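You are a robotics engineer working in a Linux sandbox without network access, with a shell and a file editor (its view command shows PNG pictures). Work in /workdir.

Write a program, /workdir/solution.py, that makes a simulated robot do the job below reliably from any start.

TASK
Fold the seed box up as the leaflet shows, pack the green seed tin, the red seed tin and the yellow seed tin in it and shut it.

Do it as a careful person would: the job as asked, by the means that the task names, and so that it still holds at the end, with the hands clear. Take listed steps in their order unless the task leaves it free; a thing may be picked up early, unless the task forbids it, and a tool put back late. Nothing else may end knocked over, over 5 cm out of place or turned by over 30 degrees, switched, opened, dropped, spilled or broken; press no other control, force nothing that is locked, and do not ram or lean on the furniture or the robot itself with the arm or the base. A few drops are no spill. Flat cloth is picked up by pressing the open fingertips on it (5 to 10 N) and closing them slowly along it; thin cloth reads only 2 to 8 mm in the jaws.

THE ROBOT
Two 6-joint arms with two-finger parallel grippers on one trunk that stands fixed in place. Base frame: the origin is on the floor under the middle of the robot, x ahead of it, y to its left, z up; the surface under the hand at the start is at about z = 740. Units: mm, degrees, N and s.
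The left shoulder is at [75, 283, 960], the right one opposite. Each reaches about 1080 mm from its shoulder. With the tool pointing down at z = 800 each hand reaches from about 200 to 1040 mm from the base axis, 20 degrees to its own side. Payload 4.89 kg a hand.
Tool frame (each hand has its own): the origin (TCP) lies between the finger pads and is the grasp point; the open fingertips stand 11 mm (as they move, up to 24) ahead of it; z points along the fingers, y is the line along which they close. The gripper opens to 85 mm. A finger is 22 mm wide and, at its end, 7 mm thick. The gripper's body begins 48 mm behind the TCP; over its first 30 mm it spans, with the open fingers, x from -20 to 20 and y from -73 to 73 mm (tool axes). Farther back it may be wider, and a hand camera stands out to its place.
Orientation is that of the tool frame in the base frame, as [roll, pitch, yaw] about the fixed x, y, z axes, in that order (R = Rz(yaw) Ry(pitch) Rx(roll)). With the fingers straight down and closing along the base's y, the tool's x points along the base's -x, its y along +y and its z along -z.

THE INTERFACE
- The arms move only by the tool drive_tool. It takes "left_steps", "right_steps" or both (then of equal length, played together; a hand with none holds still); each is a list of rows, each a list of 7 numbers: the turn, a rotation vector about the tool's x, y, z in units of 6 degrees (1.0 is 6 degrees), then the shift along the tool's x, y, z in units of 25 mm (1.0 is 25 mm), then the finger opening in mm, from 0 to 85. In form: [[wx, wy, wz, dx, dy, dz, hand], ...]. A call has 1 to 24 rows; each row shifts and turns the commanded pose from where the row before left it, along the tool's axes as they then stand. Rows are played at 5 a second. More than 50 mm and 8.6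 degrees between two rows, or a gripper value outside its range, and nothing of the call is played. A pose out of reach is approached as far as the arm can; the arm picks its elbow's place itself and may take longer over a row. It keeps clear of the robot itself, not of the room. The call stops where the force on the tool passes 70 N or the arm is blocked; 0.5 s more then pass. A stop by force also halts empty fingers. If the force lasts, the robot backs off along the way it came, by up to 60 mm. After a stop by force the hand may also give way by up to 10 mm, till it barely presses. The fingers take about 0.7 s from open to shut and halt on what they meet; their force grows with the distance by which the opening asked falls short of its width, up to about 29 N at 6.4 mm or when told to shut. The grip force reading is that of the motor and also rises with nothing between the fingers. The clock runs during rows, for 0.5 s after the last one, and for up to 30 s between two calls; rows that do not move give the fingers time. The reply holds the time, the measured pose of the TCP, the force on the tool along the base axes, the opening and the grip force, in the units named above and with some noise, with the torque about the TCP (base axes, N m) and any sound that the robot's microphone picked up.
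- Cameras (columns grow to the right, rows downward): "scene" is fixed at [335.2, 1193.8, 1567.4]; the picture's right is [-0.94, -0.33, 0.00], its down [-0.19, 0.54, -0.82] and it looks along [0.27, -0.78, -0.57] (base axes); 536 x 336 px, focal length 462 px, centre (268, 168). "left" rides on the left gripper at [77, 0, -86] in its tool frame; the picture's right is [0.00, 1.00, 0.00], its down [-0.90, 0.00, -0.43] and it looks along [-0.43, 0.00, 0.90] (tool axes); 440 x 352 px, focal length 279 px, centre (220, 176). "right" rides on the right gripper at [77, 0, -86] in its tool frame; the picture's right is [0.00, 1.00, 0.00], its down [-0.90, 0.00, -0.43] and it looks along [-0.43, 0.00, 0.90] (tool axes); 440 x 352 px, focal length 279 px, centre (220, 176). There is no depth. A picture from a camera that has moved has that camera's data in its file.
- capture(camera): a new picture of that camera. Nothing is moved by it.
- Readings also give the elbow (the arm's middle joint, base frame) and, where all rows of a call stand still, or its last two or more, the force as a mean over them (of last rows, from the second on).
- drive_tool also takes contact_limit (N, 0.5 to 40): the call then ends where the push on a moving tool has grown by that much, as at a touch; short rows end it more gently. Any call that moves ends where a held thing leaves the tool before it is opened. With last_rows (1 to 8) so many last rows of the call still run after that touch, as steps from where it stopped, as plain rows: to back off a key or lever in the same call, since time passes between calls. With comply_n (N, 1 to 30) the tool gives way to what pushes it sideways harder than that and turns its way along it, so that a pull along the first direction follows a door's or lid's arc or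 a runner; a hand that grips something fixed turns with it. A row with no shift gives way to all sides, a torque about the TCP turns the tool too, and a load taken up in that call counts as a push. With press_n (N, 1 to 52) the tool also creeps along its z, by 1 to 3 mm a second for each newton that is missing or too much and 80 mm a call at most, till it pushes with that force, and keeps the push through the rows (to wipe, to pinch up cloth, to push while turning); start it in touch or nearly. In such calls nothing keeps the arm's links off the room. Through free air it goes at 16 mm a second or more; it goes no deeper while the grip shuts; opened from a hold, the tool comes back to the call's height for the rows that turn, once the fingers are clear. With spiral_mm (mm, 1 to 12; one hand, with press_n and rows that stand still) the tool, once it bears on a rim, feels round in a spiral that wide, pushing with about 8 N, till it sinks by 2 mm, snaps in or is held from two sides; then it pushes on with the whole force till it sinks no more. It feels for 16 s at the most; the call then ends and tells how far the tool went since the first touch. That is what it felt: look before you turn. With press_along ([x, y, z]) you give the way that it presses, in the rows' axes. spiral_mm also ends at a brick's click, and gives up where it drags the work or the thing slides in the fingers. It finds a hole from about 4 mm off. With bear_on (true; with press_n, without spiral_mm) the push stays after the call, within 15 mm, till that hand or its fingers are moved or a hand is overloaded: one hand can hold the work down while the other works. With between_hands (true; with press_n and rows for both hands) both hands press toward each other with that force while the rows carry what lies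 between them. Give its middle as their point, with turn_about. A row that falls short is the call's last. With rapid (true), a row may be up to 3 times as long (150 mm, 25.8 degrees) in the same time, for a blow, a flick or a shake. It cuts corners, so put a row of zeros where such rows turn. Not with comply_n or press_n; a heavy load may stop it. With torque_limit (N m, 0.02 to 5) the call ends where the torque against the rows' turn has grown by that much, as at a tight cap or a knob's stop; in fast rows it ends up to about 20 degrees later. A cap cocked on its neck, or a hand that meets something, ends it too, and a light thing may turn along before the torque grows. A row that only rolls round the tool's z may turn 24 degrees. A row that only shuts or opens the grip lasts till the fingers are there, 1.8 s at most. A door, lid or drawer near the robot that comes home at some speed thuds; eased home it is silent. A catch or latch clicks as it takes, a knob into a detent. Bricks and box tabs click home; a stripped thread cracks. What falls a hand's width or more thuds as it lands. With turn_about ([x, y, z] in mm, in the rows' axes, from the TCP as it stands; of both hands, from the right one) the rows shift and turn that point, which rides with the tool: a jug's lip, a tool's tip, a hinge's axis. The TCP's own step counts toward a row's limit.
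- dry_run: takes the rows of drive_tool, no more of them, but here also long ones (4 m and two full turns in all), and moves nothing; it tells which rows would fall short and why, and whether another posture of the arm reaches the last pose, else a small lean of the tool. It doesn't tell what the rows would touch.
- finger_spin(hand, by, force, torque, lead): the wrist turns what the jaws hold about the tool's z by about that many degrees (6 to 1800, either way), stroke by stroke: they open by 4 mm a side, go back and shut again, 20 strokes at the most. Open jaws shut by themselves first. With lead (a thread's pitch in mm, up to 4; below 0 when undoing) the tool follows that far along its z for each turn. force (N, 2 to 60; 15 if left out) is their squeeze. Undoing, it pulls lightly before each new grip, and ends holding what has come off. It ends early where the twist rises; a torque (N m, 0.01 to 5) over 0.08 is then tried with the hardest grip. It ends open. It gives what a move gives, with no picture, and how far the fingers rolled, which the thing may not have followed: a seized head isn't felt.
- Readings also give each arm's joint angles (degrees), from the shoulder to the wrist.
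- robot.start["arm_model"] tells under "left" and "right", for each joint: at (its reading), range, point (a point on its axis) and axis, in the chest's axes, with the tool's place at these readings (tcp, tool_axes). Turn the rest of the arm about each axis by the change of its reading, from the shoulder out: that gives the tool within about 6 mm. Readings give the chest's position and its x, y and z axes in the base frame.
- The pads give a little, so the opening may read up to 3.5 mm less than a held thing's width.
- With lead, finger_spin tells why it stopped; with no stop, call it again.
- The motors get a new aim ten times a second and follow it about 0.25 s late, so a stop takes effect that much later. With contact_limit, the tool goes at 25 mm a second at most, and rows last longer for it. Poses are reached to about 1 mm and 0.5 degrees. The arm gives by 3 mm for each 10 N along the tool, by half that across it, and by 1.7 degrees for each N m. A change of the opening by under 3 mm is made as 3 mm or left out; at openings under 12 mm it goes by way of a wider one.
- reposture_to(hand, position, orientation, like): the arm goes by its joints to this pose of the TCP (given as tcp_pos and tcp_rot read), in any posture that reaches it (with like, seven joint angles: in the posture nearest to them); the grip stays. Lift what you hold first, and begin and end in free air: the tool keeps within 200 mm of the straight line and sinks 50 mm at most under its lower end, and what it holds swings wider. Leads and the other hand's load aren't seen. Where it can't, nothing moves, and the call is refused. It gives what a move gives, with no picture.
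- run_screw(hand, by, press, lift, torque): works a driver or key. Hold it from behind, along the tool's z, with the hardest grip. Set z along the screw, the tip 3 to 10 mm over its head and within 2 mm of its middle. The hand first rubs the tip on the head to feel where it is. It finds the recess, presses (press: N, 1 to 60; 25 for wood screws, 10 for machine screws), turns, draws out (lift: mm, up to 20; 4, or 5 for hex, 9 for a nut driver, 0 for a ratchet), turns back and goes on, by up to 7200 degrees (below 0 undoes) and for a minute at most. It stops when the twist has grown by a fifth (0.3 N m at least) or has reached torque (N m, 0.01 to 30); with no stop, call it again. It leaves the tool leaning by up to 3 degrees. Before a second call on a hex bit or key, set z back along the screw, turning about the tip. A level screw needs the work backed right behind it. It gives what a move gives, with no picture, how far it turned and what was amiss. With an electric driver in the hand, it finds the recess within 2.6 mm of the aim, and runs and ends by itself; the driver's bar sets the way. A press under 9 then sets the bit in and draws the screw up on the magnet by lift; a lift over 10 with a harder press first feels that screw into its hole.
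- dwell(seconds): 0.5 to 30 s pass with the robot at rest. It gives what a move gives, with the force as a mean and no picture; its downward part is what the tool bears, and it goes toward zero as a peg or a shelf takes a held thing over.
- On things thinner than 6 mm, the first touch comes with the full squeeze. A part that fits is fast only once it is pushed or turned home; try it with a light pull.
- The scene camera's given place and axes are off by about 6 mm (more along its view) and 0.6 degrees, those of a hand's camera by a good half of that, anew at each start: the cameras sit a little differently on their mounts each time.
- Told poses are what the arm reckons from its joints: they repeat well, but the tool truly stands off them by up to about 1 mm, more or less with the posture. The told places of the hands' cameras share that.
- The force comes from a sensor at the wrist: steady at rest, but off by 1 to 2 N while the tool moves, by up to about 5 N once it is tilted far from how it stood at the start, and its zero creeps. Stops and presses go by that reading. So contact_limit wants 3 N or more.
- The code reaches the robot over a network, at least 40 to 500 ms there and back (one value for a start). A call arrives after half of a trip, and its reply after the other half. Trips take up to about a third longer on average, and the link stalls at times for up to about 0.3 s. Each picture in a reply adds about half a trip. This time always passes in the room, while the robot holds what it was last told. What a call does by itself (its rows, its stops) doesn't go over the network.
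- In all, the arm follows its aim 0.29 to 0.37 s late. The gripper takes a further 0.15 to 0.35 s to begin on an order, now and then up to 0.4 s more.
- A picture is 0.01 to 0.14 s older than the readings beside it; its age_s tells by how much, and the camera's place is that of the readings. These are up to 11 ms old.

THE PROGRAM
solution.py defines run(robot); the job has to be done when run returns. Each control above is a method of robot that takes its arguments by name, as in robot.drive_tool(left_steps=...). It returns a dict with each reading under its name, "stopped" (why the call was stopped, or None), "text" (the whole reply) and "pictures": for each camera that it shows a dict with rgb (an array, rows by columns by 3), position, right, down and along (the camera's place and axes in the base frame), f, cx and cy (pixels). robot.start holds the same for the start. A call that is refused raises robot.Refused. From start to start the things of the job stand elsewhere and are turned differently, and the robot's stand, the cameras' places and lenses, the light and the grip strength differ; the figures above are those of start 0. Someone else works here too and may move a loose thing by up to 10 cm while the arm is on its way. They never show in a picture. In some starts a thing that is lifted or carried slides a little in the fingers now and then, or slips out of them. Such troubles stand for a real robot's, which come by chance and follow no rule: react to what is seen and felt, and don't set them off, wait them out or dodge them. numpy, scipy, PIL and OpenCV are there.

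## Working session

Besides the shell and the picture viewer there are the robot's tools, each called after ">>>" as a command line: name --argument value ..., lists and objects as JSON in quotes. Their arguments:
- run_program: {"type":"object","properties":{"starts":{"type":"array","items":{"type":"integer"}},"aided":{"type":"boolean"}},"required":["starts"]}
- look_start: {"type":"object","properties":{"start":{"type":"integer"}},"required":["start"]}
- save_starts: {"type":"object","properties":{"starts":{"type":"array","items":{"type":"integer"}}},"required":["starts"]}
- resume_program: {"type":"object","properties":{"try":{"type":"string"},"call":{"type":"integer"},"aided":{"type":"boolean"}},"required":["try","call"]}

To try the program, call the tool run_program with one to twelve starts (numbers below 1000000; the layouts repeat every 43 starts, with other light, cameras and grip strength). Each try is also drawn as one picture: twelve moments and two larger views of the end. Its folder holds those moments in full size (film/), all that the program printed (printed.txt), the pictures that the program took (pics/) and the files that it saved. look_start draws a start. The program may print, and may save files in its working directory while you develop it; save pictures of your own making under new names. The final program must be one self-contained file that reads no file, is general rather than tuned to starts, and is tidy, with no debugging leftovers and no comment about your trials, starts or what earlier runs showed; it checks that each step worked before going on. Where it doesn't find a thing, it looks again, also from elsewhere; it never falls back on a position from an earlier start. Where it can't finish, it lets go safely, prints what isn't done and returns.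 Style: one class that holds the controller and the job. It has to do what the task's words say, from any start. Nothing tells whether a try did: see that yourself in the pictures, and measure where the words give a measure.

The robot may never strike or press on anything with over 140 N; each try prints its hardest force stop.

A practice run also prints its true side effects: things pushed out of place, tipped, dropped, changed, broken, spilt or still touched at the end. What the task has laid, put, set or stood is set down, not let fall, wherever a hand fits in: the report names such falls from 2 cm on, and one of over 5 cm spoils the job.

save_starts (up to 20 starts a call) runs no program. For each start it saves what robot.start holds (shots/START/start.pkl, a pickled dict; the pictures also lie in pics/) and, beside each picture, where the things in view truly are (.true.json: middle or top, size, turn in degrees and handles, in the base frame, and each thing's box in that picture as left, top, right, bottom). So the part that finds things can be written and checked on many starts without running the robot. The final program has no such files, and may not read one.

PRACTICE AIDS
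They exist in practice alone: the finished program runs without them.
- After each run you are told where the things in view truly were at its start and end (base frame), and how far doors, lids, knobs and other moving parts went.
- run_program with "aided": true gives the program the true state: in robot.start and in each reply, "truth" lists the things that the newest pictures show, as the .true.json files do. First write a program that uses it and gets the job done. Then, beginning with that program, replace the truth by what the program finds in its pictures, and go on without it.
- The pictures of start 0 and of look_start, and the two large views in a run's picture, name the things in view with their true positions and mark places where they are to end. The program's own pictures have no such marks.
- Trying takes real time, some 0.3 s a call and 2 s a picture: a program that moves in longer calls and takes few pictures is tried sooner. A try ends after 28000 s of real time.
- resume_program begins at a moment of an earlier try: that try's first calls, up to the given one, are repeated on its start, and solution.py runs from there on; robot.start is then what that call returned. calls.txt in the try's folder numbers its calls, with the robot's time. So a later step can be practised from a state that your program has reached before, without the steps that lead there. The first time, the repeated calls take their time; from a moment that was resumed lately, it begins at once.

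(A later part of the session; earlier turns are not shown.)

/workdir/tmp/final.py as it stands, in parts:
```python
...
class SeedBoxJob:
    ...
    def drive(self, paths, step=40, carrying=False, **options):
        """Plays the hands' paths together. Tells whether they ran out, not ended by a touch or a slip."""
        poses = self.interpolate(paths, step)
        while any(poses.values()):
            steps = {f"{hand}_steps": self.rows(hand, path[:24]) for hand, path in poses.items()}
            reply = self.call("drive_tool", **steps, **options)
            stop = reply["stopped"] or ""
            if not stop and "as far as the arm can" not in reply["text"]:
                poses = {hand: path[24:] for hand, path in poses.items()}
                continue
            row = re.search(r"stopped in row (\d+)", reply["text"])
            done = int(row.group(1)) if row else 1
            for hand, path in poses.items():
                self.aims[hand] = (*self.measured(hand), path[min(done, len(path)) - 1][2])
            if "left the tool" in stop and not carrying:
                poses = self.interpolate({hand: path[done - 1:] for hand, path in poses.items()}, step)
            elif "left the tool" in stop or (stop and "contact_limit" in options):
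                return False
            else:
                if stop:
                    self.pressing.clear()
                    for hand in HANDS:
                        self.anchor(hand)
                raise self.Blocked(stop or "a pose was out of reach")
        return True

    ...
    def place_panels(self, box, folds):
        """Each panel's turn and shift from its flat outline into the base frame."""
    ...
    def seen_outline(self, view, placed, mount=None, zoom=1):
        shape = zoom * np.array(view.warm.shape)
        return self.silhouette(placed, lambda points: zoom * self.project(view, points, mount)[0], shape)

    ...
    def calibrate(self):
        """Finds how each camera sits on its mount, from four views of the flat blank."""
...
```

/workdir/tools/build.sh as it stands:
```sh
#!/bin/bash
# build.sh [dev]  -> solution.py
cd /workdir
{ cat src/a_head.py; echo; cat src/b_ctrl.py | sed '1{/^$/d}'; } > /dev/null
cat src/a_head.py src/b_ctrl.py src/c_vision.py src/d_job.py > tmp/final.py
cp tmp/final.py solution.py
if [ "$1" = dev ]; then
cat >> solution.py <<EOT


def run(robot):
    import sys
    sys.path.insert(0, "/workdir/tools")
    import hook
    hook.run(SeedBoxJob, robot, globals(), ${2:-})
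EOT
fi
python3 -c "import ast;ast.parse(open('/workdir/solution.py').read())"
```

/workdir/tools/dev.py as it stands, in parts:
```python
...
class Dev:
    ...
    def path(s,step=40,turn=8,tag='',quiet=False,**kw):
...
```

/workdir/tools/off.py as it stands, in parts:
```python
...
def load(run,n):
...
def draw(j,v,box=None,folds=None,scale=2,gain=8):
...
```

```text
truly, at the start (base frame, mm): seed box middle [711.0, 215.0, 741.0], turned 29.0 degrees; seed tin middle [624.0, -94.0, 749.0], turned -111.0 degrees; seed box inside top [710.0, 217.0, 743.0], turned 29.0 degrees; seed tin middle [766.0, -72.0, 749.0], turned 130.0 degrees; seed tin middle [920.0, -82.0, 749.0], turned 124.0 degrees; seed box back wall middle [653.0, 317.0, 741.0], turned to -0.0 degrees (shut 90.0, open 0.0); seed box left back ear middle [547.0, 257.0, 741.0], turned to 0.0 degrees (shut 90.0, open 0.0); seed box lid middle [598.0, 415.0, 741.0], turned to -0.0 degrees (shut 90.0, open 0.0); seed box left lid wing middle [499.0, 363.0, 741.0], turned to 0.0 degrees (shut 90.0, open 0.0); seed box left side middle [605.0, 155.0, 741.0], turned to 0.0 degrees (shut 90.0, open 0.0); seed box right back ear middle [760.0, 377.0, 741.0], turned to 0.0 degrees (shut 90.0, open 0.0); seed box left front ear middle [663.0, 53.0, 741.0], turned to -0.0 degrees (shut 90.0, open 0.0); seed box right lid wing middle [694.0, 473.0, 741.0], turned to 0.0 degrees (shut 90.0, open 0.0); seed box right side middle [817.0, 275.0, 741.0], turned to 0.0 degrees (shut 90.0, open 0.0); seed box lid flap middle [545.0, 508.0, 741.0], turned to 0.0 degrees (shut 90.0, open 0.0); seed box front wall middle [769.0, 113.0, 741.0], turned to -0.0 degrees (shut 90.0, open 0.0)
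truly, at the end (base frame, mm): seed box middle [606.0, 227.0, 741.0], turned 1.0 degrees; seed box inside top [606.0, 228.0, 743.0], turned 1.0 degrees; seed box wall top middle [608.0, 138.0, 793.0], turned to 88.4 degrees (shut 90.0, open 0.0); seed box lid flap middle [608.0, 146.0, 770.0], turned to 86.8 degrees (shut 90.0, open 0.0); seed box lid middle [606.0, 234.0, 792.0], turned to 92.9 degrees (shut 90.0, open 0.0); seed box inner wall middle [608.0, 142.0, 768.0], turned to 90.8 degrees (shut 90.0, open 0.0); seed box front wall middle [608.0, 135.0, 767.0], turned to 89.4 degrees (shut 90.0, open 0.0); seed box left lid wing middle [514.0, 229.0, 772.0], turned to 89.7 degrees (shut 90.0, open 0.0); seed box left side middle [510.0, 225.0, 767.0], turned to 90.3 degrees (shut 90.0, open 0.0); seed box right lid wing middle [697.0, 232.0, 772.0], turned to 92.9 degrees (shut 90.0, open 0.0); seed box right side middle [703.0, 228.0, 767.0], turned to 90.4 degrees (shut 90.0, open 0.0); seed box left back ear middle [537.0, 314.0, 767.0], turned to 89.5 degrees (shut 90.0, open 0.0); seed box back wall middle [605.0, 319.0, 767.0], turned to 87.5 degrees (shut 90.0, open 0.0); seed box right back ear middle [672.0, 316.0, 767.0], turned to 89.5 degrees (shut 90.0, open 0.0)
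truly, parts that move: seed box back wall turns from 90 (shut) to 0 (open) degrees: -0 at the start, -0 to 90.8 on the way, 87.5 at the end; seed box left back ear turns from 90 (shut) to 0 (open) degrees: 0 at the start, -74.7 to 172.1 on the way, 89.5 at the end; seed box lid turns from 90 (shut) to 0 (open) degrees: -0 at the start, -2.3 to 92.9 on the way, 92.9 at the end; seed box left lid wing turns from 90 (shut) to 0 (open) degrees: 0 at the start, -0.9 to 166.4 on the way, 89.7 at the end; seed box left side turns from 90 (shut) to 0 (open) degrees: 0 at the start, -0.4 to 160.1 on the way, 90.3 at the end; seed box right back ear turns from 90 (shut) to 0 (open) degrees: 0 at the start, -77.4 to 172 on the way, 89.5 at the end; seed box left front ear turns from 90 (shut) to 0 (open) degrees: -0 at the start, -75.9 to 162 on the way, 89.6 at the end; seed box right lid wing turns from 90 (shut) to 0 (open) degrees: 0 at the start, 0 to 169.9 on the way, 92.9 at the end
The box is folded, packed and shut.

start 167: the program ran to its end; ended at 677 s after 312 calls; force stops 0; side effects: none; picture: runs/072_start167/film.png
truly, at the start (base frame, mm): seed box middle [654.0, 292.0, 741.0], turned 0.0 degrees; seed tin middle [703.0, 25.0, 749.0], turned 31.0 degrees; seed box inside top [654.0, 294.0, 743.0], turned 0.0 degrees; seed tin middle [909.0, -24.0, 749.0], turned -1.0 degrees; seed tin middle [831.0, -183.0, 749.0], turned -9.0 degrees; seed box right side middle [776.0, 292.0, 741.0], turned to 0.0 degrees (shut 90.0, open 0.0); seed box back wall middle [654.0, 410.0, 741.0], turned to -0.0 degrees (shut 90.0, open 0.0); seed box right back ear middle [776.0, 409.0, 741.0], turned to 0.0 degrees (shut 90.0, open 0.0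); seed box front wall middle [653.0, 175.0, 741.0], turned to -0.0 degrees (shut 90.0, open 0.0); seed box right front ear middle [775.0, 174.0, 741.0], turned to -0.0 degrees (shut 90.0, open 0.0); seed box left side middle [532.0, 293.0, 741.0], turned to 0.0 degrees (shut 90.0, open 0.0); seed box wall top middle [653.0, 146.0, 741.0], turned to -0.0 degrees (shut 90.0, open 0.0); leaflet middle [973.0, 259.0, 873.0], turned -97.0 degrees; seed box left back ear middle [533.0, 410.0, 741.0], turned to 0.0 degrees (shut 90.0, open 0.0); seed box inner wall middle [653.0, 118.0, 741.0], turned to -0.0 degrees (shut 90.0, open 0.0); seed box left front ear middle [531.0, 176.0, 741.0], turned to -0.0 degrees (shut 90.0, open 0.0)
truly, at the end (base frame, mm): seed box middle [608.0, 227.0, 741.0], turned -1.0 degrees; seed box inside top [608.0, 229.0, 743.0], turned -1.0 degrees; seed box wall top middle [606.0, 139.0, 793.0], turned to 88.0 degrees (shut 90.0, open 0.0); seed box lid flap middle [606.0, 147.0, 771.0], turned to 87.0 degrees (shut 90.0, open 0.0); seed box lid middle [608.0, 234.0, 792.0], turned to 92.7 degrees (shut 90.0, open 0.0); seed box inner wall middle [606.0, 142.0, 768.0], turned to 91.2 degrees (shut 90.0, open 0.0); seed box front wall middle [606.0, 135.0, 767.0], turned to 89.4 degrees (shut 90.0, open 0.0); seed box left lid wing middle [516.0, 233.0, 772.0], turned to 89.5 degrees (shut 90.0, open 0.0); seed box left side middle [512.0, 229.0, 767.0], turned to 90.2 degrees (shut 90.0, open 0.0); seed box right lid wing middle [699.0, 229.0, 772.0], turned to 93.5 degrees (shut 90.0, open 0.0); seed box right side middle [704.0, 225.0, 767.0], turned to 90.2 degrees (shut 90.0, open 0.0); seed box left back ear middle [542.0, 317.0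, 767.0], turned to 89.6 degrees (shut 90.0, open 0.0); seed box back wall middle [610.0, 320.0, 767.0], turned to 87.5 degrees (shut 90.0, open 0.0); seed box right back ear middle [678.0, 314.0, 767.0], turned to 89.5 degrees (shut 90.0, open 0.0); leaflet middle [973.0, 259.0, 873.0], turned -97.0 degrees
truly, parts that move: seed box right side turns from 90 (shut) to 0 (open) degrees: 0 at the start, 0 to 160.8 on the way, 90.2 at the end; seed box back wall turns from 90 (shut) to 0 (open) degrees: -0 at the start, -0 to 90.8 on the way, 87.5 at the end; seed box right back ear turns from 90 (shut) to 0 (open) degrees: 0 at the start, -77.9 to 172 on the way, 89.5 at the end; seed box front wall turns from 90 (shut) to 0 (open) degrees: -0 at the start, -0.1 to 90.5 on the way, 89.4 at the end; seed box right front ear turns from 90 (shut) to 0 (open) degrees: -0 at the start, -78 to 158.6 on the way, 89.6 at the end; seed box left side turns from 90 (shut) to 0 (open) degrees: 0 at the start, -0.2 to 160.3 on the way, 90.2 at the end; seed box wall top turns from 90 (shut) to 0 (open) degrees: -0 at the start, -0 to 97.9 on the way, 88 at the end; seed box left back ear turns from 90 (shut) to 0 (open) degrees: 0 at the start, -76.4 to 172 on the way, 89.6 at the end
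The box is folded, packed and shut.

start 169: the program ran to its end; ended at 741 s after 337 calls; force stops 0; side effects: none; picture: runs/072_start169/film.png
truly, at the start (base frame, mm): seed box middle [666.0, 76.0, 741.0], turned 33.0 degrees; seed tin middle [545.0, -249.0, 749.0], turned -109.0 degrees; seed box inside top [665.0, 78.0, 743.0], turned 33.0 degrees; seed tin middle [841.0, -159.0, 749.0], turned 97.0 degrees; seed tin middle [846.0, -309.0, 749.0], turned -50.0 degrees; seed box right back ear middle [704.0, 241.0, 741.0], turned to 0.0 degrees (shut 90.0, open 0.0); seed box back wall middle [602.0, 174.0, 741.0], turned to -0.0 degrees (shut 90.0, open 0.0); seed box right lid wing middle [632.0, 332.0, 741.0], turned to 0.0 degrees (shut 90.0, open 0.0); seed box lid middle [540.0, 268.0, 741.0], turned to -0.0 degrees (shut 90.0, open 0.0); seed box right side middle [768.0, 144.0, 741.0], turned to 0.0 degrees (shut 90.0, open 0.0); seed box left front ear middle [629.0, -89.0, 741.0], turned to -0.0 degrees (shut 90.0, open 0.0); seed box left back ear middle [500.0, 107.0, 741.0], turned to 0.0 degrees (shut 90.0, open 0.0); seed box left lid wing middle [445.0, 209.0, 741.0], turned to 0.0 degrees (shut 90.0, open 0.0); seed box lid flap middle [481.0, 358.0, 741.0], turned to 0.0 degrees (shut 90.0, open 0.0); seed box left side middle [564.0, 9.0, 741.0], turned to 0.0 degrees (shut 90.0, open 0.0); seed box inner wall middle [762.0, -69.0, 741.0], turned to -0.0 degrees (shut 90.0, open 0.0)
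truly, at the end (base frame, mm): seed box middle [610.0, 229.0, 741.0], turned 0.0 degrees; seed box inside top [610.0, 231.0, 743.0], turned 0.0 degrees; seed box wall top middle [610.0, 141.0, 793.0], turned to 89.5 degrees (shut 90.0, open 0.0); seed box lid flap middle [610.0, 149.0, 770.0], turned to 86.8 degrees (shut 90.0, open 0.0); seed box lid middle [610.0, 236.0, 792.0], turned to 92.9 degrees (shut 90.0, open 0.0); seed box inner wall middle [610.0, 144.0, 767.0], turned to 89.7 degrees (shut 90.0, open 0.0); seed box front wall middle [610.0, 137.0, 767.0], turned to 89.4 degrees (shut 90.0, open 0.0); seed box left lid wing middle [518.0, 234.0, 772.0], turned to 89.8 degrees (shut 90.0, open 0.0); seed box left side middle [514.0, 230.0, 767.0], turned to 90.3 degrees (shut 90.0, open 0.0); seed box right lid wing middle [701.0, 233.0, 772.0], turned to 93.5 degrees (shut 90.0, open 0.0); seed box right side middle [707.0, 229.0, 767.0], turned to 90.3 degrees (shut 90.0, open 0.0); seed box left back ear middle [543.0, 318.0, 767.0], turned to 89.6 degrees (shut 90.0, open 0.0); seed box back wall middle [611.0, 322.0, 767.0], turned to 87.5 degrees (shut 90.0, open 0.0); seed box right back ear middle [679.0, 317.0, 767.0], turned to 89.5 degrees (shut 90.0, open 0.0)
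truly, parts that move: seed box right back ear turns from 90 (shut) to 0 (open) degrees: 0 at the start, -77.8 to 172.1 on the way, 89.5 at the end; seed box back wall turns from 90 (shut) to 0 (open) degrees: -0 at the start, -0 to 90.8 on the way, 87.5 at the end; seed box right lid wing turns from 90 (shut) to 0 (open) degrees: 0 at the start, 0 to 170.3 on the way, 93.5 at the end; seed box lid turns from 90 (shut) to 0 (open) degrees: -0 at the start, -2.2 to 92.9 on the way, 92.9 at the end; seed box right side turns from 90 (shut) to 0 (open) degrees: 0 at the start, 0 to 160.7 on the way, 90.3 at the end; seed box left front ear turns from 90 (shut) to 0 (open) degrees: -0 at the start, -75.8 to 160.9 on the way, 89.6 at the end; seed box left back ear turns from 90 (shut) to 0 (open) degrees: 0 at the start, -75.6 to 172 on the way, 89.6 at the end; seed box left lid wing turns from 90 (shut) to 0 (open) degrees: 0 at the start, -0.5 to 166.9 on the way, 89.8 at the end
The box is folded, packed and shut.

start 170: the program ran to its end; ended at 741 s after 316 calls; force stops 0; side effects: none; picture: runs/072_start170/film.png
truly, at the start (base frame, mm): seed box middle [658.0, 221.0, 741.0], turned 8.0 degrees; seed tin middle [590.0, -206.0, 749.0], turned -113.0 degrees; seed box inside top [658.0, 223.0, 743.0], turned 8.0 degrees; seed tin middle [855.0, -168.0, 749.0], turned -158.0 degrees; seed tin middle [921.0, -55.0, 749.0], turned 18.0 degrees; seed box back wall middle [643.0, 337.0, 741.0], turned to -0.0 degrees (shut 90.0, open 0.0); seed box left back ear middle [522.0, 321.0, 741.0], turned to 0.0 degrees (shut 90.0, open 0.0); seed box lid middle [628.0, 448.0, 741.0], turned to 0.0 degrees (shut 90.0, open 0.0);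 seed box left lid wing middle [516.0, 437.0, 741.0], turned to 0.0 degrees (shut 90.0, open 0.0); seed box left side middle [537.0, 205.0, 741.0], turned to 0.0 degrees (shut 90.0, open 0.0); seed box right back ear middle [764.0, 353.0, 741.0], turned to 0.0 degrees (shut 90.0, open 0.0); seed box right lid wing middle [738.0, 466.0, 741.0], turned to 0.0 degrees (shut 90.0, open 0.0); seed box lid flap middle [613.0, 555.0, 741.0], turned to 0.0 degrees (shut 90.0, open 0.0); seed box right side middle [779.0, 237.0, 741.0], turned to 0.0 degrees (shut 90.0, open 0.0); seed box front wall middle [674.0, 105.0, 741.0], turned to -0.0 degrees (shut 90.0, open 0.0); seed box left front ear middle [553.0, 88.0, 741.0], turned to -0.0 degrees (shut 90.0, open 0.0)
truly, at the end (base frame, mm): seed box middle [611.0, 235.0, 741.0], turned 0.0 degrees; seed box inside top [611.0, 236.0, 743.0], turned 0.0 degrees; seed box wall top middle [611.0, 146.0, 793.0], turned to 87.7 degrees (shut 90.0, open 0.0); seed box lid flap middle [611.0, 154.0, 771.0], turned to 87.0 degrees (shut 90.0, open 0.0); seed box lid middle [611.0, 242.0, 792.0], turned to 92.6 degrees (shut 90.0, open 0.0); seed box inner wall middle [611.0, 150.0, 768.0], turned to 91.5 degrees (shut 90.0, open 0.0); seed box front wall middle [611.0, 143.0, 767.0], turned to 89.4 degrees (shut 90.0, open 0.0); seed box left lid wing middle [519.0, 239.0, 772.0], turned to 89.5 degrees (shut 90.0, open 0.0); seed box left side middle [515.0, 235.0, 767.0], turned to 90.4 degrees (shut 90.0, open 0.0); seed box right lid wing middle [702.0, 238.0, 772.0], turned to 93.4 degrees (shut 90.0, open 0.0); seed box right side middle [708.0, 234.0, 767.0], turned to 90.2 degrees (shut 90.0, open 0.0); seed box left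 back ear middle [544.0, 324.0, 767.0], turned to 89.5 degrees (shut 90.0, open 0.0); seed box back wall middle [612.0, 327.0, 767.0], turned to 87.5 degrees (shut 90.0, open 0.0); seed box right back ear middle [680.0, 323.0, 767.0], turned to 89.5 degrees (shut 90.0, open 0.0)
truly, parts that move: seed box back wall turns from 90 (shut) to 0 (open) degrees: -0 at the start, -0 to 90.8 on the way, 87.5 at the end; seed box left back ear turns from 90 (shut) to 0 (open) degrees: 0 at the start, -75.6 to 172 on the way, 89.5 at the end; seed box lid turns from 90 (shut) to 0 (open) degrees: 0 at the start, -2.2 to 92.6 on the way, 92.6 at the end; seed box left lid wing turns from 90 (shut) to 0 (open) degrees: 0 at the start, -0.1 to 164.5 on the way, 89.5 at the end; seed box left side turns from 90 (shut) to 0 (open) degrees: 0 at the start, -0.1 to 160.1 on the way, 90.4 at the end; seed box right back ear turns from 90 (shut) to 0 (open) degrees: 0 at the start, -77.1 to 172 on the way, 89.5 at the end; seed box right lid wing turns from 90 (shut) to 0 (open) degrees: 0 at the start, 0 to 167.5 on the way, 93.4 at the end; seed box lid flap turns from 90 (shut) to 0 (open) degrees: 0 at the start, 0 to 104 on the way, 87 at the end
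The box is folded, packed and shut.

start 171: the program ran to its end; ended at 651 s after 320 calls; force stops 0; side effects: none; picture: runs/072_start171/film.png
truly, at the start (base frame, mm): seed box middle [685.0, 266.0, 741.0], turned 10.0 degrees; seed tin middle [581.0, -7.0, 749.0], turned -125.0 degrees; seed box inside top [685.0, 268.0, 743.0], turned 10.0 degrees; seed tin middle [712.0, -136.0, 749.0], turned 124.0 degrees; seed tin middle [866.0, -69.0, 749.0], turned 63.0 degrees; seed box back wall middle [666.0, 381.0, 741.0], turned to -0.0 degrees (shut 90.0, open 0.0); seed box right back ear middle [786.0, 401.0, 741.0], turned to 0.0 degrees (shut 90.0, open 0.0); seed box lid middle [647.0, 492.0, 741.0], turned to 0.0 degrees (shut 90.0, open 0.0); seed box right side middle [806.0, 286.0, 741.0], turned to 0.0 degrees (shut 90.0, open 0.0); seed box left back ear middle [545.0, 361.0, 741.0], turned to 0.0 degrees (shut 90.0, open 0.0); seed box right lid wing middle [757.0, 514.0, 741.0], turned to 0.0 degrees (shut 90.0, open 0.0); seed box left side middle [565.0, 246.0, 741.0], turned to 0.0 degrees (shut 90.0, open 0.0); seed box left lid wing middle [536.0, 477.0, 741.0], turned to 0.0 degrees (shut 90.0, open 0.0); seed box front wall middle [704.0, 150.0, 741.0], turned to -0.0 degrees (shut 90.0, open 0.0); seed box right front ear middle [825.0, 170.0, 741.0], turned to -0.0 degrees (shut 90.0, open 0.0); seed box wall top middle [709.0, 122.0, 741.0], turned to -0.0 degrees (shut 90.0, open 0.0)
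truly, at the end (base frame, mm): seed box middle [611.0, 231.0, 741.0], turned 0.0 degrees; seed box inside top [611.0, 233.0, 743.0], turned 0.0 degrees; seed box wall top middle [611.0, 142.0, 793.0], turned to 88.4 degrees (shut 90.0, open 0.0); seed box lid flap middle [611.0, 151.0, 770.0], turned to 86.7 degrees (shut 90.0, open 0.0); seed box lid middle [611.0, 238.0, 792.0], turned to 93.0 degrees (shut 90.0, open 0.0); seed box inner wall middle [611.0, 146.0, 768.0], turned to 90.8 degrees (shut 90.0, open 0.0); seed box front wall middle [611.0, 139.0, 767.0], turned to 89.4 degrees (shut 90.0, open 0.0); seed box left lid wing middle [519.0, 234.0, 772.0], turned to 90.1 degrees (shut 90.0, open 0.0); seed box left side middle [514.0, 230.0, 767.0], turned to 90.3 degrees (shut 90.0, open 0.0); seed box right lid wing middle [702.0, 236.0, 772.0], turned to 91.8 degrees (shut 90.0, open 0.0); seed box right side middle [707.0, 232.0, 767.0], turned to 90.2 degrees (shut 90.0, open 0.0); seed box left back ear middle [542.0, 319.0, 767.0], turned to 89.5 degrees (shut 90.0, open 0.0); seed box back wall middle [610.0, 324.0, 767.0], turned to 87.5 degrees (shut 90.0, open 0.0); seed box right back ear middle [678.0, 320.0, 767.0], turned to 89.5 degrees (shut 90.0, open 0.0)
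truly, parts that move: seed box back wall turns from 90 (shut) to 0 (open) degrees: -0 at the start, -0 to 90.8 on the way, 87.5 at the end; seed box right back ear turns from 90 (shut) to 0 (open) degrees: 0 at the start, -78.1 to 172 on the way, 89.5 at the end; seed box lid turns from 90 (shut) to 0 (open) degrees: 0 at the start, -2.4 to 93 on the way, 93 at the end; seed box right side turns from 90 (shut) to 0 (open) degrees: 0 at the start, 0 to 160.8 on the way, 90.2 at the end; seed box left back ear turns from 90 (shut) to 0 (open) degrees: 0 at the start, -76.1 to 172 on the way, 89.5 at the end; seed box right lid wing turns from 90 (shut) to 0 (open) degrees: 0 at the start, 0 to 169.9 on the way, 91.8 at the end; seed box left side turns from 90 (shut) to 0 (open) degrees: 0 at the start, -0.2 to 160.3 on the way, 90.3 at the end; seed box left lid wing turns from 90 (shut) to 0 (open) degrees: 0 at the start, -0.1 to 168.8 on the way, 90.1 at the end
The box is folded, packed and shut.

start 211: the program ran to its end; ended at 889 s after 423 calls; force stops 0; side effects: none; picture: runs/072_start211/film.png
truly, at the start (base frame, mm): seed box middle [706.0, 259.0, 741.0], turned 169.0 degrees; seed tin middle [656.0, -170.0, 749.0], turned -167.0 degrees; seed box inside top [706.0, 257.0, 743.0], turned 169.0 degrees; seed tin middle [796.0, -215.0, 749.0], turned 179.0 degrees; seed tin middle [1010.0, -29.0, 749.0], turned 27.0 degrees; seed box right side middle [586.0, 281.0, 741.0], turned to 0.0 degrees (shut 90.0, open 0.0); seed box right front ear middle [608.0, 397.0, 741.0], turned to -0.0 degrees (shut 90.0, open 0.0); seed box right back ear middle [565.0, 166.0, 741.0], turned to 0.0 degrees (shut 90.0, open 0.0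); seed box lid flap middle [644.0, -72.0, 741.0], turned to 0.0 degrees (shut 90.0, open 0.0); seed box front wall middle [728.0, 374.0, 741.0], turned to -0.0 degrees (shut 90.0, open 0.0); seed box back wall middle [684.0, 143.0, 741.0], turned to -0.0 degrees (shut 90.0, open 0.0); seed box wall top middle [733.0, 402.0, 741.0], turned to -0.0 degrees (shut 90.0, open 0.0); seed box inner wall middle [738.0, 430.0, 741.0], turned to -0.0 degrees (shut 90.0, open 0.0); seed box lid middle [664.0, 33.0, 741.0], turned to 0.0 degrees (shut 90.0, open 0.0); seed box right lid wing middle [553.0, 51.0, 741.0], turned to 0.0 degrees (shut 90.0, open 0.0); seed box left side middle [826.0, 236.0, 741.0], turned to 0.0 degrees (shut 90.0, open 0.0)
truly, at the end (base frame, mm): seed box middle [657.0, 188.0, 741.0], turned 1.0 degrees; seed box wall top middle [659.0, 99.0, 792.0], turned to 90.7 degrees (shut 90.0, open 0.0); seed box lid middle [657.0, 195.0, 792.0], turned to 92.8 degrees (shut 90.0, open 0.0); seed box lid flap middle [659.0, 107.0, 770.0], turned to 86.9 degrees (shut 90.0, open 0.0); seed box inner wall middle [659.0, 103.0, 767.0], turned to 88.5 degrees (shut 90.0, open 0.0); seed box front wall middle [659.0, 96.0, 767.0], turned to 89.4 degrees (shut 90.0, open 0.0); seed box left lid wing middle [565.0, 190.0, 772.0], turned to 89.8 degrees (shut 90.0, open 0.0); seed box left side middle [561.0, 186.0, 767.0], turned to 90.1 degrees (shut 90.0, open 0.0); seed box right lid wing middle [748.0, 193.0, 772.0], turned to 92.1 degrees (shut 90.0, open 0.0); seed box right side middle [753.0, 190.0, 767.0], turned to 90.2 degrees (shut 90.0, open 0.0); seed box left back ear middle [587.0, 275.0, 767.0], turned to 89.5 degrees (shut 90.0, open 0.0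); seed box back wall middle [655.0, 280.0, 767.0], turned to 87.5 degrees (shut 90.0, open 0.0); seed box right back ear middle [723.0, 278.0, 767.0], turned to 89.5 degrees (shut 90.0, open 0.0)
truly, parts that move: seed box right side turns from 90 (shut) to 0 (open) degrees: 0 at the start, 0 to 160.8 on the way, 90.2 at the end; seed box right front ear turns from 90 (shut) to 0 (open) degrees: -0 at the start, -78 to 159.6 on the way, 89.6 at the end; seed box right back ear turns from 90 (shut) to 0 (open) degrees: 0 at the start, -77.9 to 172.1 on the way, 89.5 at the end; seed box lid flap turns from 90 (shut) to 0 (open) degrees: 0 at the start, 0 to 122.3 on the way, 86.9 at the end; seed box front wall turns from 90 (shut) to 0 (open) degrees: -0 at the start, -0 to 90.5 on the way, 89.4 at the end; seed box back wall turns from 90 (shut) to 0 (open) degrees: -0 at the start, -1.1 to 90.8 on the way, 87.5 at the end; seed box wall top turns from 90 (shut) to 0 (open) degrees: -0 at the start, -0.1 to 98.1 on the way, 90.7 at the end; seed box inner wall turns from 90 (shut) to 0 (open) degrees: -0 at the start, -1.6 to 109.2 on the way, 88.5 at the end
The box is folded, packed and shut.
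```

```bash
cd /workdir; cat runs/072_start165/calls.txt | sed 's/drive_tool/d/;s/capture/CAP/;s/ s / /' | tr '\n' ';'; python3 - <<'EOF'
import glob
from PIL import Image, ImageDraw
p=sorted(glob.glob('/workdir/runs/072_start165/pics/*.png'))[3:]
print(len(p))
W=Image.new('RGB',(220*7,176*((len(p)+6)//7)))
for i,f in enumerate(p):
    m=Image.open(f).convert('RGB').resize((220,176)); ImageDraw.Draw(m).text((3,3),f.split('/')[-1],fill=(255,255,0))
    W.paste(m,((i%7)*220,(i//7)*176))
W.save('/workdir/tmp/m.png')
EOF
```

```text
1 2.1 d;2 2.5 CAP;3 3.2 CAP;4 7.2 d;5 10.6 d;6 13.8 d;7 16.1 d;8 16.6 CAP;9 20.7 d;10 21.2 CAP;11 24.1 d;12 24.6 CAP;13 27.0 d;14 27.5 CAP;15 29.6 d;16 32.1 d;17 32.6 CAP;18 35.7 d;19 39.0 d;20 40.9 d;21 45.5 d;22 46.8 d;23 50.5 d;24 51.0 CAP;25 54.2 d;26 56.5 d;27 59.8 d;28 62.1 d;29 62.5 CAP;30 64.6 d;31 67.1 d;32 67.5 CAP;33 70.3 d;34 73.6 d;35 75.9 d;36 76.3 CAP;37 78.5 d;38 81.1 d;39 81.5 CAP;40 84.2 d;41 87.5 d;42 89.8 d;43 90.3 CAP;44 92.4 d;45 94.9 d;46 95.4 CAP;47 98.2 d;48 101.5 d;49 103.8 d;50 104.3 CAP;51 106.5 d;52 109.0 d;53 109.4 CAP;54 112.1 d;55 115.4 d;56 117.7 d;57 118.1 CAP;58 120.2 d;59 122.8 d;60 123.2 CAP;61 126.7 d;62 130.0 d;63 132.3 d;64 132.8 CAP;65 135.0 d;66 137.5 d;67 137.9 CAP;68 140.6 d;69 143.9 d;70 146.3 d;71 146.7 CAP;72 148.9 d;73 151.5 d;74 151.9 CAP;75 154.7 d;76 158.0 d;77 160.3 d;78 160.7 CAP;79 162.9 d;80 165.5 d;81 166.0 CAP;82 168.1 d;83 169.7 d;84 171.4 d;85 173.1 d;24
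```

View /workdir/tmp/m.png

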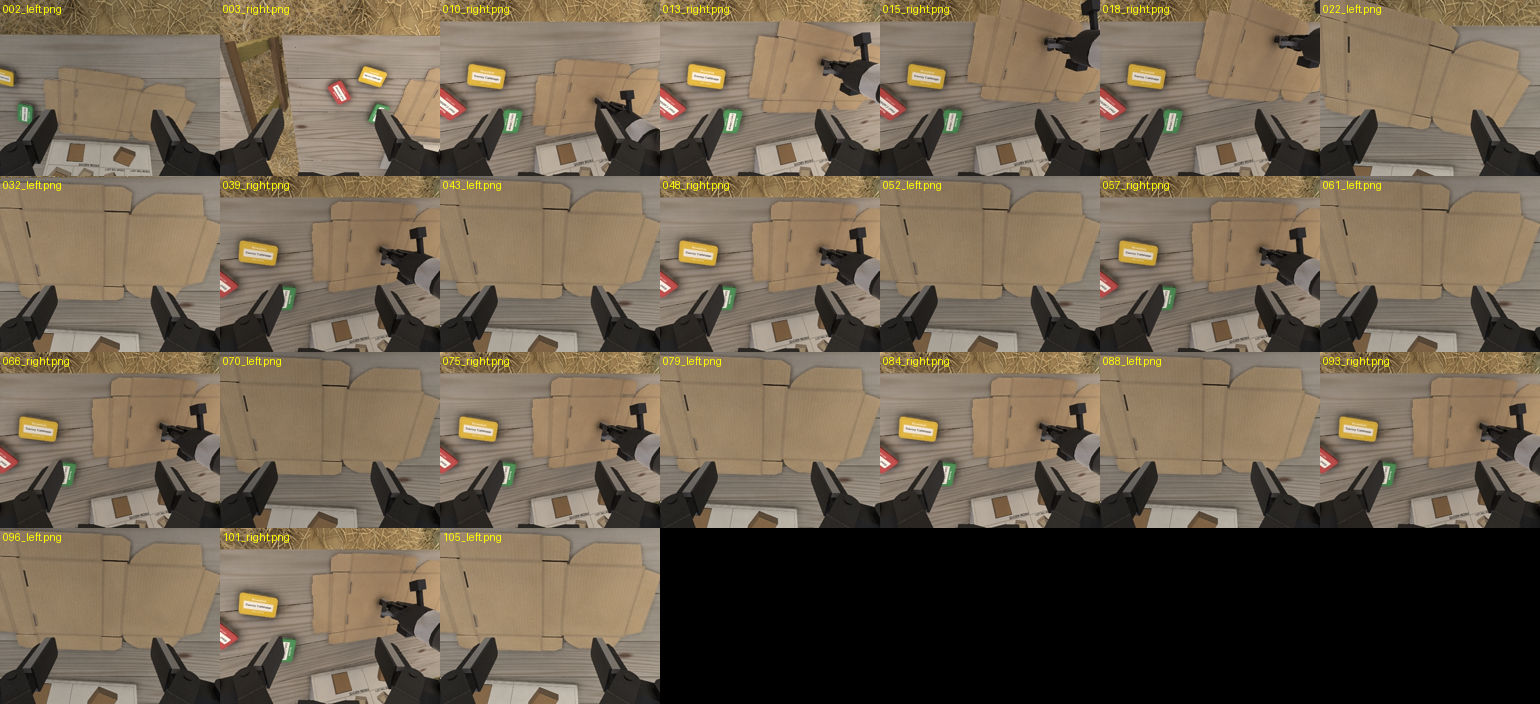

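```bash
cd /workdir && tools/build.sh dev 'stop="set_out"' && cat tools/off.py
```

```text
"""offline access to the views of a dev run"""
import sys, glob, pickle, json, os
sys.path.insert(0,'/workdir/tools')
import numpy as np, cv2
from PIL import Image
from boxm import true_frame
np.set_printoptions(precision=2,suppress=True,linewidth=200)
G={}; exec(compile(open('/workdir/tmp/final.py').read(),'solution.py','exec'),G); Job=G['SeedBoxJob']
def calls(run): return sorted(int(os.path.basename(p)[1:4]) for p in glob.glob(f'/workdir/runs/{run}/v[0-9]*.pkl'))
def load(run,n):
    d=pickle.load(open(f'/workdir/runs/{run}/v{n:03d}.pkl','rb')); h=d['hand']
    C=calls(run); p=sorted(glob.glob(f'/workdir/runs/{run}/pics/*.json'))[C.index(n)-len(C)][:-5]; pic=json.load(open(p+'.json')); pic['rgb']=np.array(Image.open(p+'.png').convert('RGB'))
    j=Job.__new__(Job); j.__dict__.update(d['state']); j.call=lambda *a,**k:{'pictures':{h:pic}}
    v=j.snap(h); v.rgb=pic['rgb']; v.where=d['where']; v.n=n; v.ttins=d['ttins']; v.truth=d['truth']
    try: v.tb=np.array(true_frame(d['truth']))
    except Exception: v.tb=None
    ren=lambda k:k.replace('left','near').replace('right','far').replace('lid wing','wing').replace('lid flap','flap')
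    v.tf={ren(k):x['now'] for k,x in d['truth'].items() if 'now' in x}
    return j,v
def draw(j,v,box=None,folds=None,scale=2,gain=8):
    box=j.box if box is None else box; folds=j.folds if folds is None else folds
    im=cv2.resize(v.rgb,None,fx=scale,fy=scale,interpolation=cv2.INTER_CUBIC); placed=j.place_panels(box,folds)
    m=cv2.resize((~v.clear).astype(np.uint8),None,fx=scale,fy=scale,interpolation=cv2.INTER_NEAREST)>0; im[m]=im[m]*0.7+np.array([0,0,50])
    P=lambda p:tuple(int(round(c)) for c in (np.clip(p,-5e3,5e3)+0.5)*scale-0.5)
    for name,(R,t) in placed.items():
        pts=np.array([(u,w,3) for u,w in G['PANELS'][name][3]])@R.T+t; px,dep=j.project(v,pts)
        if dep.min()>20:
            for a,b in zip(px,np.roll(px,-1,0)): cv2.line(im,P(a),P(b),(0,255,255),1)
    tr=j.trace_edges(v,placed,6)
    if tr:
        for nm,sp,nr,px in zip(tr.names,tr.spots,tr.normals,tr.pixels):
            R,t=placed[nm]; q=j.project(v,R@sp+t)[0]; r=(px-q)@nr
            cv2.line(im,P(q),P(q+nr*r*gain),(255,0,0),1); cv2.circle(im,P(px),1,(255,255,0),-1)
    cv2.putText(im,f'{v.n} {v.hand} {v.where}',(4,14),0,0.5,(255,255,0),1)
    return im
def sheet(ims,cols=2,out='/workdir/tmp/m.png'):
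    while len(ims)%cols: ims.append(0*ims[0])
    Image.fromarray(np.vstack([np.hstack(ims[i:i+cols]) for i in range(0,len(ims),cols)])).save(out)
```

>>> run_program --starts '[165]' --aided true

```text
start 165: the program ran to its end; ended at 175 s after 86 calls; force stops 0; side effects: none; picture: runs/073_start165/film.png
truly, at the start (base frame, mm): seed box middle [762.0, 209.0, 741.0], turned -9.0 degrees; seed tin middle [779.0, -67.0, 749.0], turned -16.0 degrees; seed box inside top [762.0, 210.0, 743.0], turned -9.0 degrees; seed tin middle [688.0, -217.0, 749.0], turned -150.0 degrees; seed tin middle [627.0, -109.0, 749.0], turned 73.0 degrees; seed box left back ear middle [659.0, 342.0, 741.0], turned to 0.0 degrees (shut 90.0, open 0.0); seed box left side middle [641.0, 227.0, 741.0], turned to 0.0 degrees (shut 90.0, open 0.0); seed box back wall middle [779.0, 325.0, 741.0], turned to -0.0 degrees (shut 90.0, open 0.0); seed box left lid wing middle [686.0, 455.0, 741.0], turned to 0.0 degrees (shut 90.0, open 0.0); seed box left front ear middle [624.0, 111.0, 741.0], turned to -0.0 degrees (shut 90.0, open 0.0); seed box lid middle [796.0, 435.0, 741.0], turned to 0.0 degrees (shut 90.0, open 0.0); seed box front wall middle [745.0, 93.0, 741.0], turned to -0.0 degrees (shut 90.0, open 0.0); seed box wall top middle [740.0, 64.0, 741.0], turned to -0.0 degrees (shut 90.0, open 0.0); seed box right back ear middle [900.0, 306.0, 741.0], turned to 0.0 degrees (shut 90.0, open 0.0); seed box right side middle [883.0, 191.0, 741.0], turned to 0.0 degrees (shut 90.0, open 0.0); seed box inner wall middle [736.0, 36.0, 741.0], turned to -0.0 degrees (shut 90.0, open 0.0)
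truly, at the end (base frame, mm): seed box middle [661.0, 229.0, 741.0], turned -2.0 degrees; seed tin middle [779.0, -67.0, 749.0], turned -16.0 degrees; seed box inside top [661.0, 231.0, 743.0], turned -2.0 degrees; seed tin middle [688.0, -217.0, 749.0], turned -150.0 degrees; seed tin middle [627.0, -109.0, 749.0], turned 73.0 degrees; seed box back wall middle [664.0, 346.0, 742.0], turned to 0.0 degrees (shut 90.0, open 0.0); seed box left back ear middle [542.0, 350.0, 742.0], turned to 0.5 degrees (shut 90.0, open 0.0); seed box left side middle [538.0, 233.0, 742.0], turned to 0.3 degrees (shut 90.0, open 0.0); seed box lid middle [668.0, 458.0, 742.0], turned to -0.0 degrees (shut 90.0, open 0.0); seed box left lid wing middle [556.0, 465.0, 742.0], turned to 0.1 degrees (shut 90.0, open 0.0); seed box right back ear middle [786.0, 342.0, 742.0], turned to 0.2 degrees (shut 90.0, open 0.0); seed box right side middle [783.0, 226.0, 742.0], turned to 0.3 degrees (shut 90.0, open 0.0); seed box right lid wing middle [780.0, 458.0, 742.0], turned to 0.2 degrees (shut 90.0, open 0.0); seed box inner wall middle [655.0, 55.0, 742.0], turned to 0.0 degrees (shut 90.0, open 0.0); seed box front wall middle [657.0, 112.0, 742.0], turned to 0.0 degrees (shut 90.0, open 0.0); seed box wall top middle [656.0, 83.0, 742.0], turned to -0.0 degrees (shut 90.0, open 0.0)
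truly, parts that move: seed box left back ear turns from 90 (shut) to 0 (open) degrees: 0 at the start, 0 to 0.5 on the way, 0.5 at the end; seed box left side turns from 90 (shut) to 0 (open) degrees: 0 at the start, 0 to 0.3 on the way, 0.3 at the end; seed box back wall turns from 90 (shut) to 0 (open) degrees: -0 at the start, -0 to 0.1 on the way, 0 at the end; seed box left lid wing turns from 90 (shut) to 0 (open) degrees: 0 at the start, 0 to 0.1 on the way, 0.1 at the end; seed box left front ear turns from 90 (shut) to 0 (open) degrees: -0 at the start, -0 to -0 on the way, -0 at the end; seed box lid turns from 90 (shut) to 0 (open) degrees: 0 at the start, 0 to 0 on the way, -0 at the end; seed box front wall turns from 90 (shut) to 0 (open) degrees: -0 at the start, -0 to -0 on the way, 0 at the end; seed box wall top turns from 90 (shut) to 0 (open) degrees: -0 at the start, -0 to -0 on the way, -0 at the end
survey ok: call 3, 2s, real 6s
Stopped: the box could not be brought within reach of both hands. Not done: setting the blank out, folding the sides, folding the ears, folding the front wall, raising the back wall, folding the lid's wings and flap, packing the tins, shutting the lid.
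BW=0 FW=0 IW=0 LBE=0 LLW=0 LS=0 L=-0 RBE=0 RLW=0 RS=0 WT=-0
```

```bash
cd /workdir && cp bak/solution_070.py solution.py; grep -E "fit|CAP|##|==" runs/073_start165/log.txt | cut -c1-190 | head -48
```

```text
## 0 survey real 0s
2 2 survey CAP left 
3 2 survey CAP right 
      fit (762,203,-8.1) m231 s0.99 err(-0.4,-5.4,0.5) left[3.58, 3.28, -6.48, 0.26, -0.49, -0.36] right[-2.41, -0.49, -1.21, 0.07, -0.04, -0.02]
## 3 set_out real 6s
## 3 calibrate real 6s
8 16 drag_box<bring_box CAP right 
      fit (762,207,-8.7) m110 s0.64 err(-0.2,-2.1,-0.2)
10 21 drag_box<bring_box CAP right 
      fit (654,207,-12.5) m88 s0.72 err(-2.8,-0.1,-0.2)
12 24 drag_box<bring_box CAP right 
      fit (613,206,-13.7) m105 s0.86 err(-2.6,-0.3,-0.2)
14 27 drag_box<bring_box CAP right 
      fit (608,232,-15.2) m103 s0.87 err(-2.0,-0.4,-0.4)
17 32 look<bring_box CAP left 
      fit (611,228,-14.5) m141 s0.98 err(0.9,-5.0,0.3)
24 50 look<bring_box CAP left 
      fit (661,224,-1.5) m193 s0.99 err(0.1,-5.1,0.2)
29 62 drag_box<bring_box CAP right 
      fit (662,228,-2.2) m69 s0.56 err(1.5,-1.2,-0.5)
32 67 look<bring_box CAP left 
      fit (661,224,-1.6) m191 s0.99 err(0.1,-4.9,0.1)
37 77 drag_box<bring_box CAP right 
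      fit (662,228,-2.2) m69 s0.56 err(1.5,-0.9,-0.5)
40 83 look<bring_box CAP left 
      fit (661,224,-1.6) m189 s0.99 err(0.3,-4.9,0.2)
44 92 drag_box<bring_box CAP right 
      fit (662,228,-2.2) m70 s0.56 err(1.5,-1.0,-0.4)
47 97 look<bring_box CAP left 
      fit (661,224,-1.5) m174 s0.98 err(0.5,-4.8,0.2)
51 105 drag_box<bring_box CAP right 
      fit (662,229,-2.2) m70 s0.56 err(1.4,-0.8,-0.5)
54 111 look<bring_box CAP left 
      fit (661,224,-1.6) m190 s0.99 err(0.2,-4.9,0.2)
58 119 drag_box<bring_box CAP right 
      fit (662,228,-2.2) m70 s0.56 err(1.5,-0.9,-0.4)
61 124 look<bring_box CAP left 
      fit (661,224,-1.6) m190 s0.98 err(0.2,-5.0,0.1)
65 134 drag_box<bring_box CAP right 
      fit (662,228,-2.2) m70 s0.56 err(1.5,-0.9,-0.5)
68 139 look<bring_box CAP left 
      fit (661,224,-1.5) m190 s0.99 err(0.2,-5.1,0.2)
72 148 drag_box<bring_box CAP right 
      fit (662,228,-2.2) m70 s0.56 err(1.5,-1.0,-0.4)
75 153 look<bring_box CAP left 
      fit (661,224,-1.6) m192 s0.99 err(0.4,-4.9,0.2)
79 162 drag_box<bring_box CAP right 
      fit (662,229,-2.2) m70 s0.56 err(1.5,-0.8,-0.5)
```

```bash
cd /workdir && cat > tmp/q.py <<'EOF'
import sys; sys.path.insert(0,'/workdir/tools')
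from off import *
j,v=load('073_start165',29)
print('bench colour',j.bench_colour)
box=np.array([662,228,-2.2])
im=draw(j,v,box,scale=2,gain=4)
w=np.clip((v.warm+0.15)/0.6,0,1); w=cv2.applyColorMap((w*255).astype(np.uint8),cv2.COLORMAP_JET)[...,::-1].copy(); w[~v.clear_card]=0
w=cv2.resize(w,None,fx=2,fy=2,interpolation=cv2.INTER_NEAREST)
m=j.seen_outline(v,j.place_panels(box,j.folds))
inner=(cv2.erode(m,np.ones((7,7)))>0)&v.clear; ring=(cv2.dilate(m,np.ones((25,25)))>0)&(cv2.dilate(m,np.ones((7,7)))==0)&v.clear
print('card',np.percentile(v.warm[inner],[10,50,90]),'ring',np.percentile(v.warm[ring],[10,50,90]))
Image.fromarray(np.hstack([im,w])[:520]).resize((1500,443)).save('/workdir/tmp/m.png')
EOF
python3 tmp/q.py
```

```text
bench colour {'left': (0.13507461547851562, 0.011189937591552734), 'right': (0.18795132637023926, 0.006293773651123047)}
card [0.25 0.27 0.29] ring [-0.    0.01  0.31]
```

View /workdir/tmp/m.png

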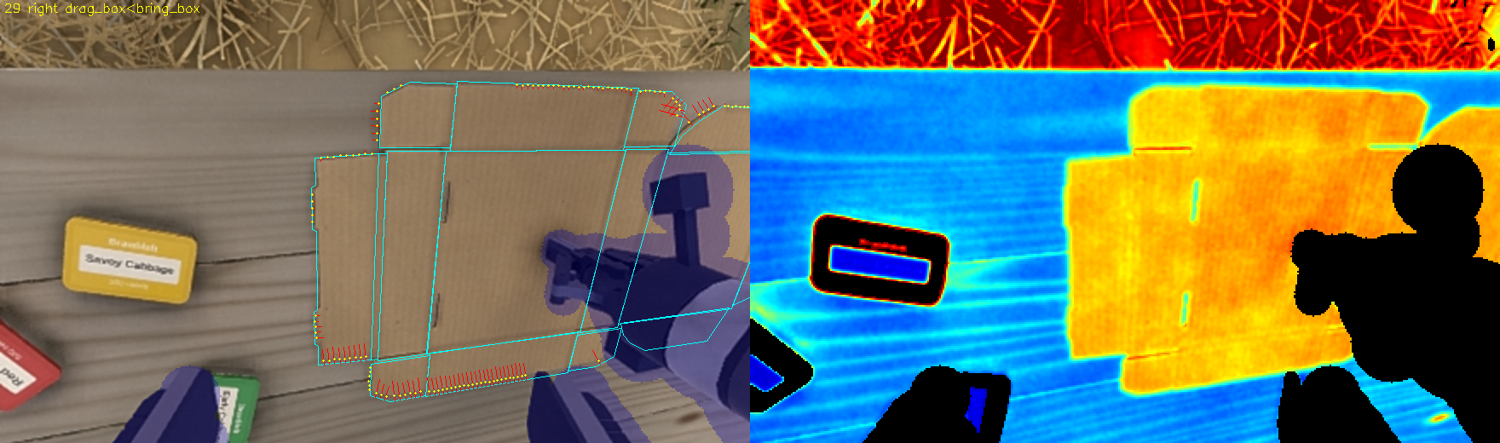

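```bash
cd /workdir; python3 - <<'EOF'
import glob,re,collections,numpy as np
S=collections.defaultdict(list)
for p in sorted(glob.glob('/workdir/runs/0[4-7]*/log.txt')):
    cal=False; where=None; best=None; lines=open(p).read().split('\n')
    if not any('survey' in l for l in lines[:3]): cal=True
    def flush():
        if where and best: S[where].append((best,p.split('/')[-2]))
    for l in lines:
        if '== calibrate() -> True' in l: flush(); where=None; cal=True
        m=re.match(r'(\d+) \d+ (\S+) CAP (\w+)',l)
        if m: flush(); where=(cal,m.group(2),m.group(3)); best=None
        m=re.search(r'fit .* m(\d+) s([\d.]+)',l)
        if m:
            c=(float(m.group(2)),int(m.group(1)))
            best=max(best,c) if best else c
    flush()
for k,v in sorted(S.items()):
    s=np.array([x[0][0] for x in v]); m=np.array([x[0][1] for x in v])
    print(k,len(v),'share min/5%/50%',s.min(),np.percentile(s,[5,50]).round(2),'matched min/5%',m.min(),np.percentile(m,5).round(),'bad',int(((s<=0.6)|(m<35)).sum()))
EOF
```

```text
(False, 'calibrate<set_out', 'left') 36 share min/5%/50% 0.94 [0.96 0.99] matched min/5% 576 599.0 bad 0
(False, 'drag_box<bring_box', 'right') 309 share min/5%/50% 0.56 [0.91 1.  ] matched min/5% 69 82.0 bad 8
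(False, 'look<bring_box', 'left') 179 share min/5%/50% 0.04 [0.22 0.99] matched min/5% 5 17.0 bad 12
(False, 'survey', 'right') 43 share min/5%/50% 0.98 [0.98 1.  ] matched min/5% 170 212.0 bad 0
(True, 'drag_box<bring_box', 'right') 45 share min/5%/50% 0.95 [0.98 1.  ] matched min/5% 70 77.0 bad 0
(True, 'look', 'right') 6 share min/5%/50% 0.98 [0.98 0.98] matched min/5% 108 108.0 bad 0
(True, 'look<bring_box', 'left') 31 share min/5%/50% 0.81 [0.94 1.  ] matched min/5% 104 106.0 bad 0
(True, 'look<look_at_lid', 'right') 37 share min/5%/50% 0.77 [0.94 0.99] matched min/5% 124 133.0 bad 0
(True, 'look<look_on', 'left') 503 share min/5%/50% 0.7 [0.8  0.94] matched min/5% 64 79.0 bad 0
(True, 'look<look_on', 'right') 177 share min/5%/50% 0.62 [0.77 0.88] matched min/5% 56 66.0 bad 0
(True, 'look<pack', 'right') 35 share min/5%/50% 0.82 [0.95 0.98] matched min/5% 79 82.0 bad 0
(True, 'look<pack_next', 'right') 175 share min/5%/50% 0.73 [0.76 0.98] matched min/5% 64 67.0 bad 0
(True, 'look<slide_tin', 'right') 12 share min/5%/50% 0.93 [0.94 0.98] matched min/5% 80 81.0 bad 0
(True, 'look<sweep_walls', 'right') 10 share min/5%/50% 0.96 [0.97 1.  ] matched min/5% 92 107.0 bad 0
```

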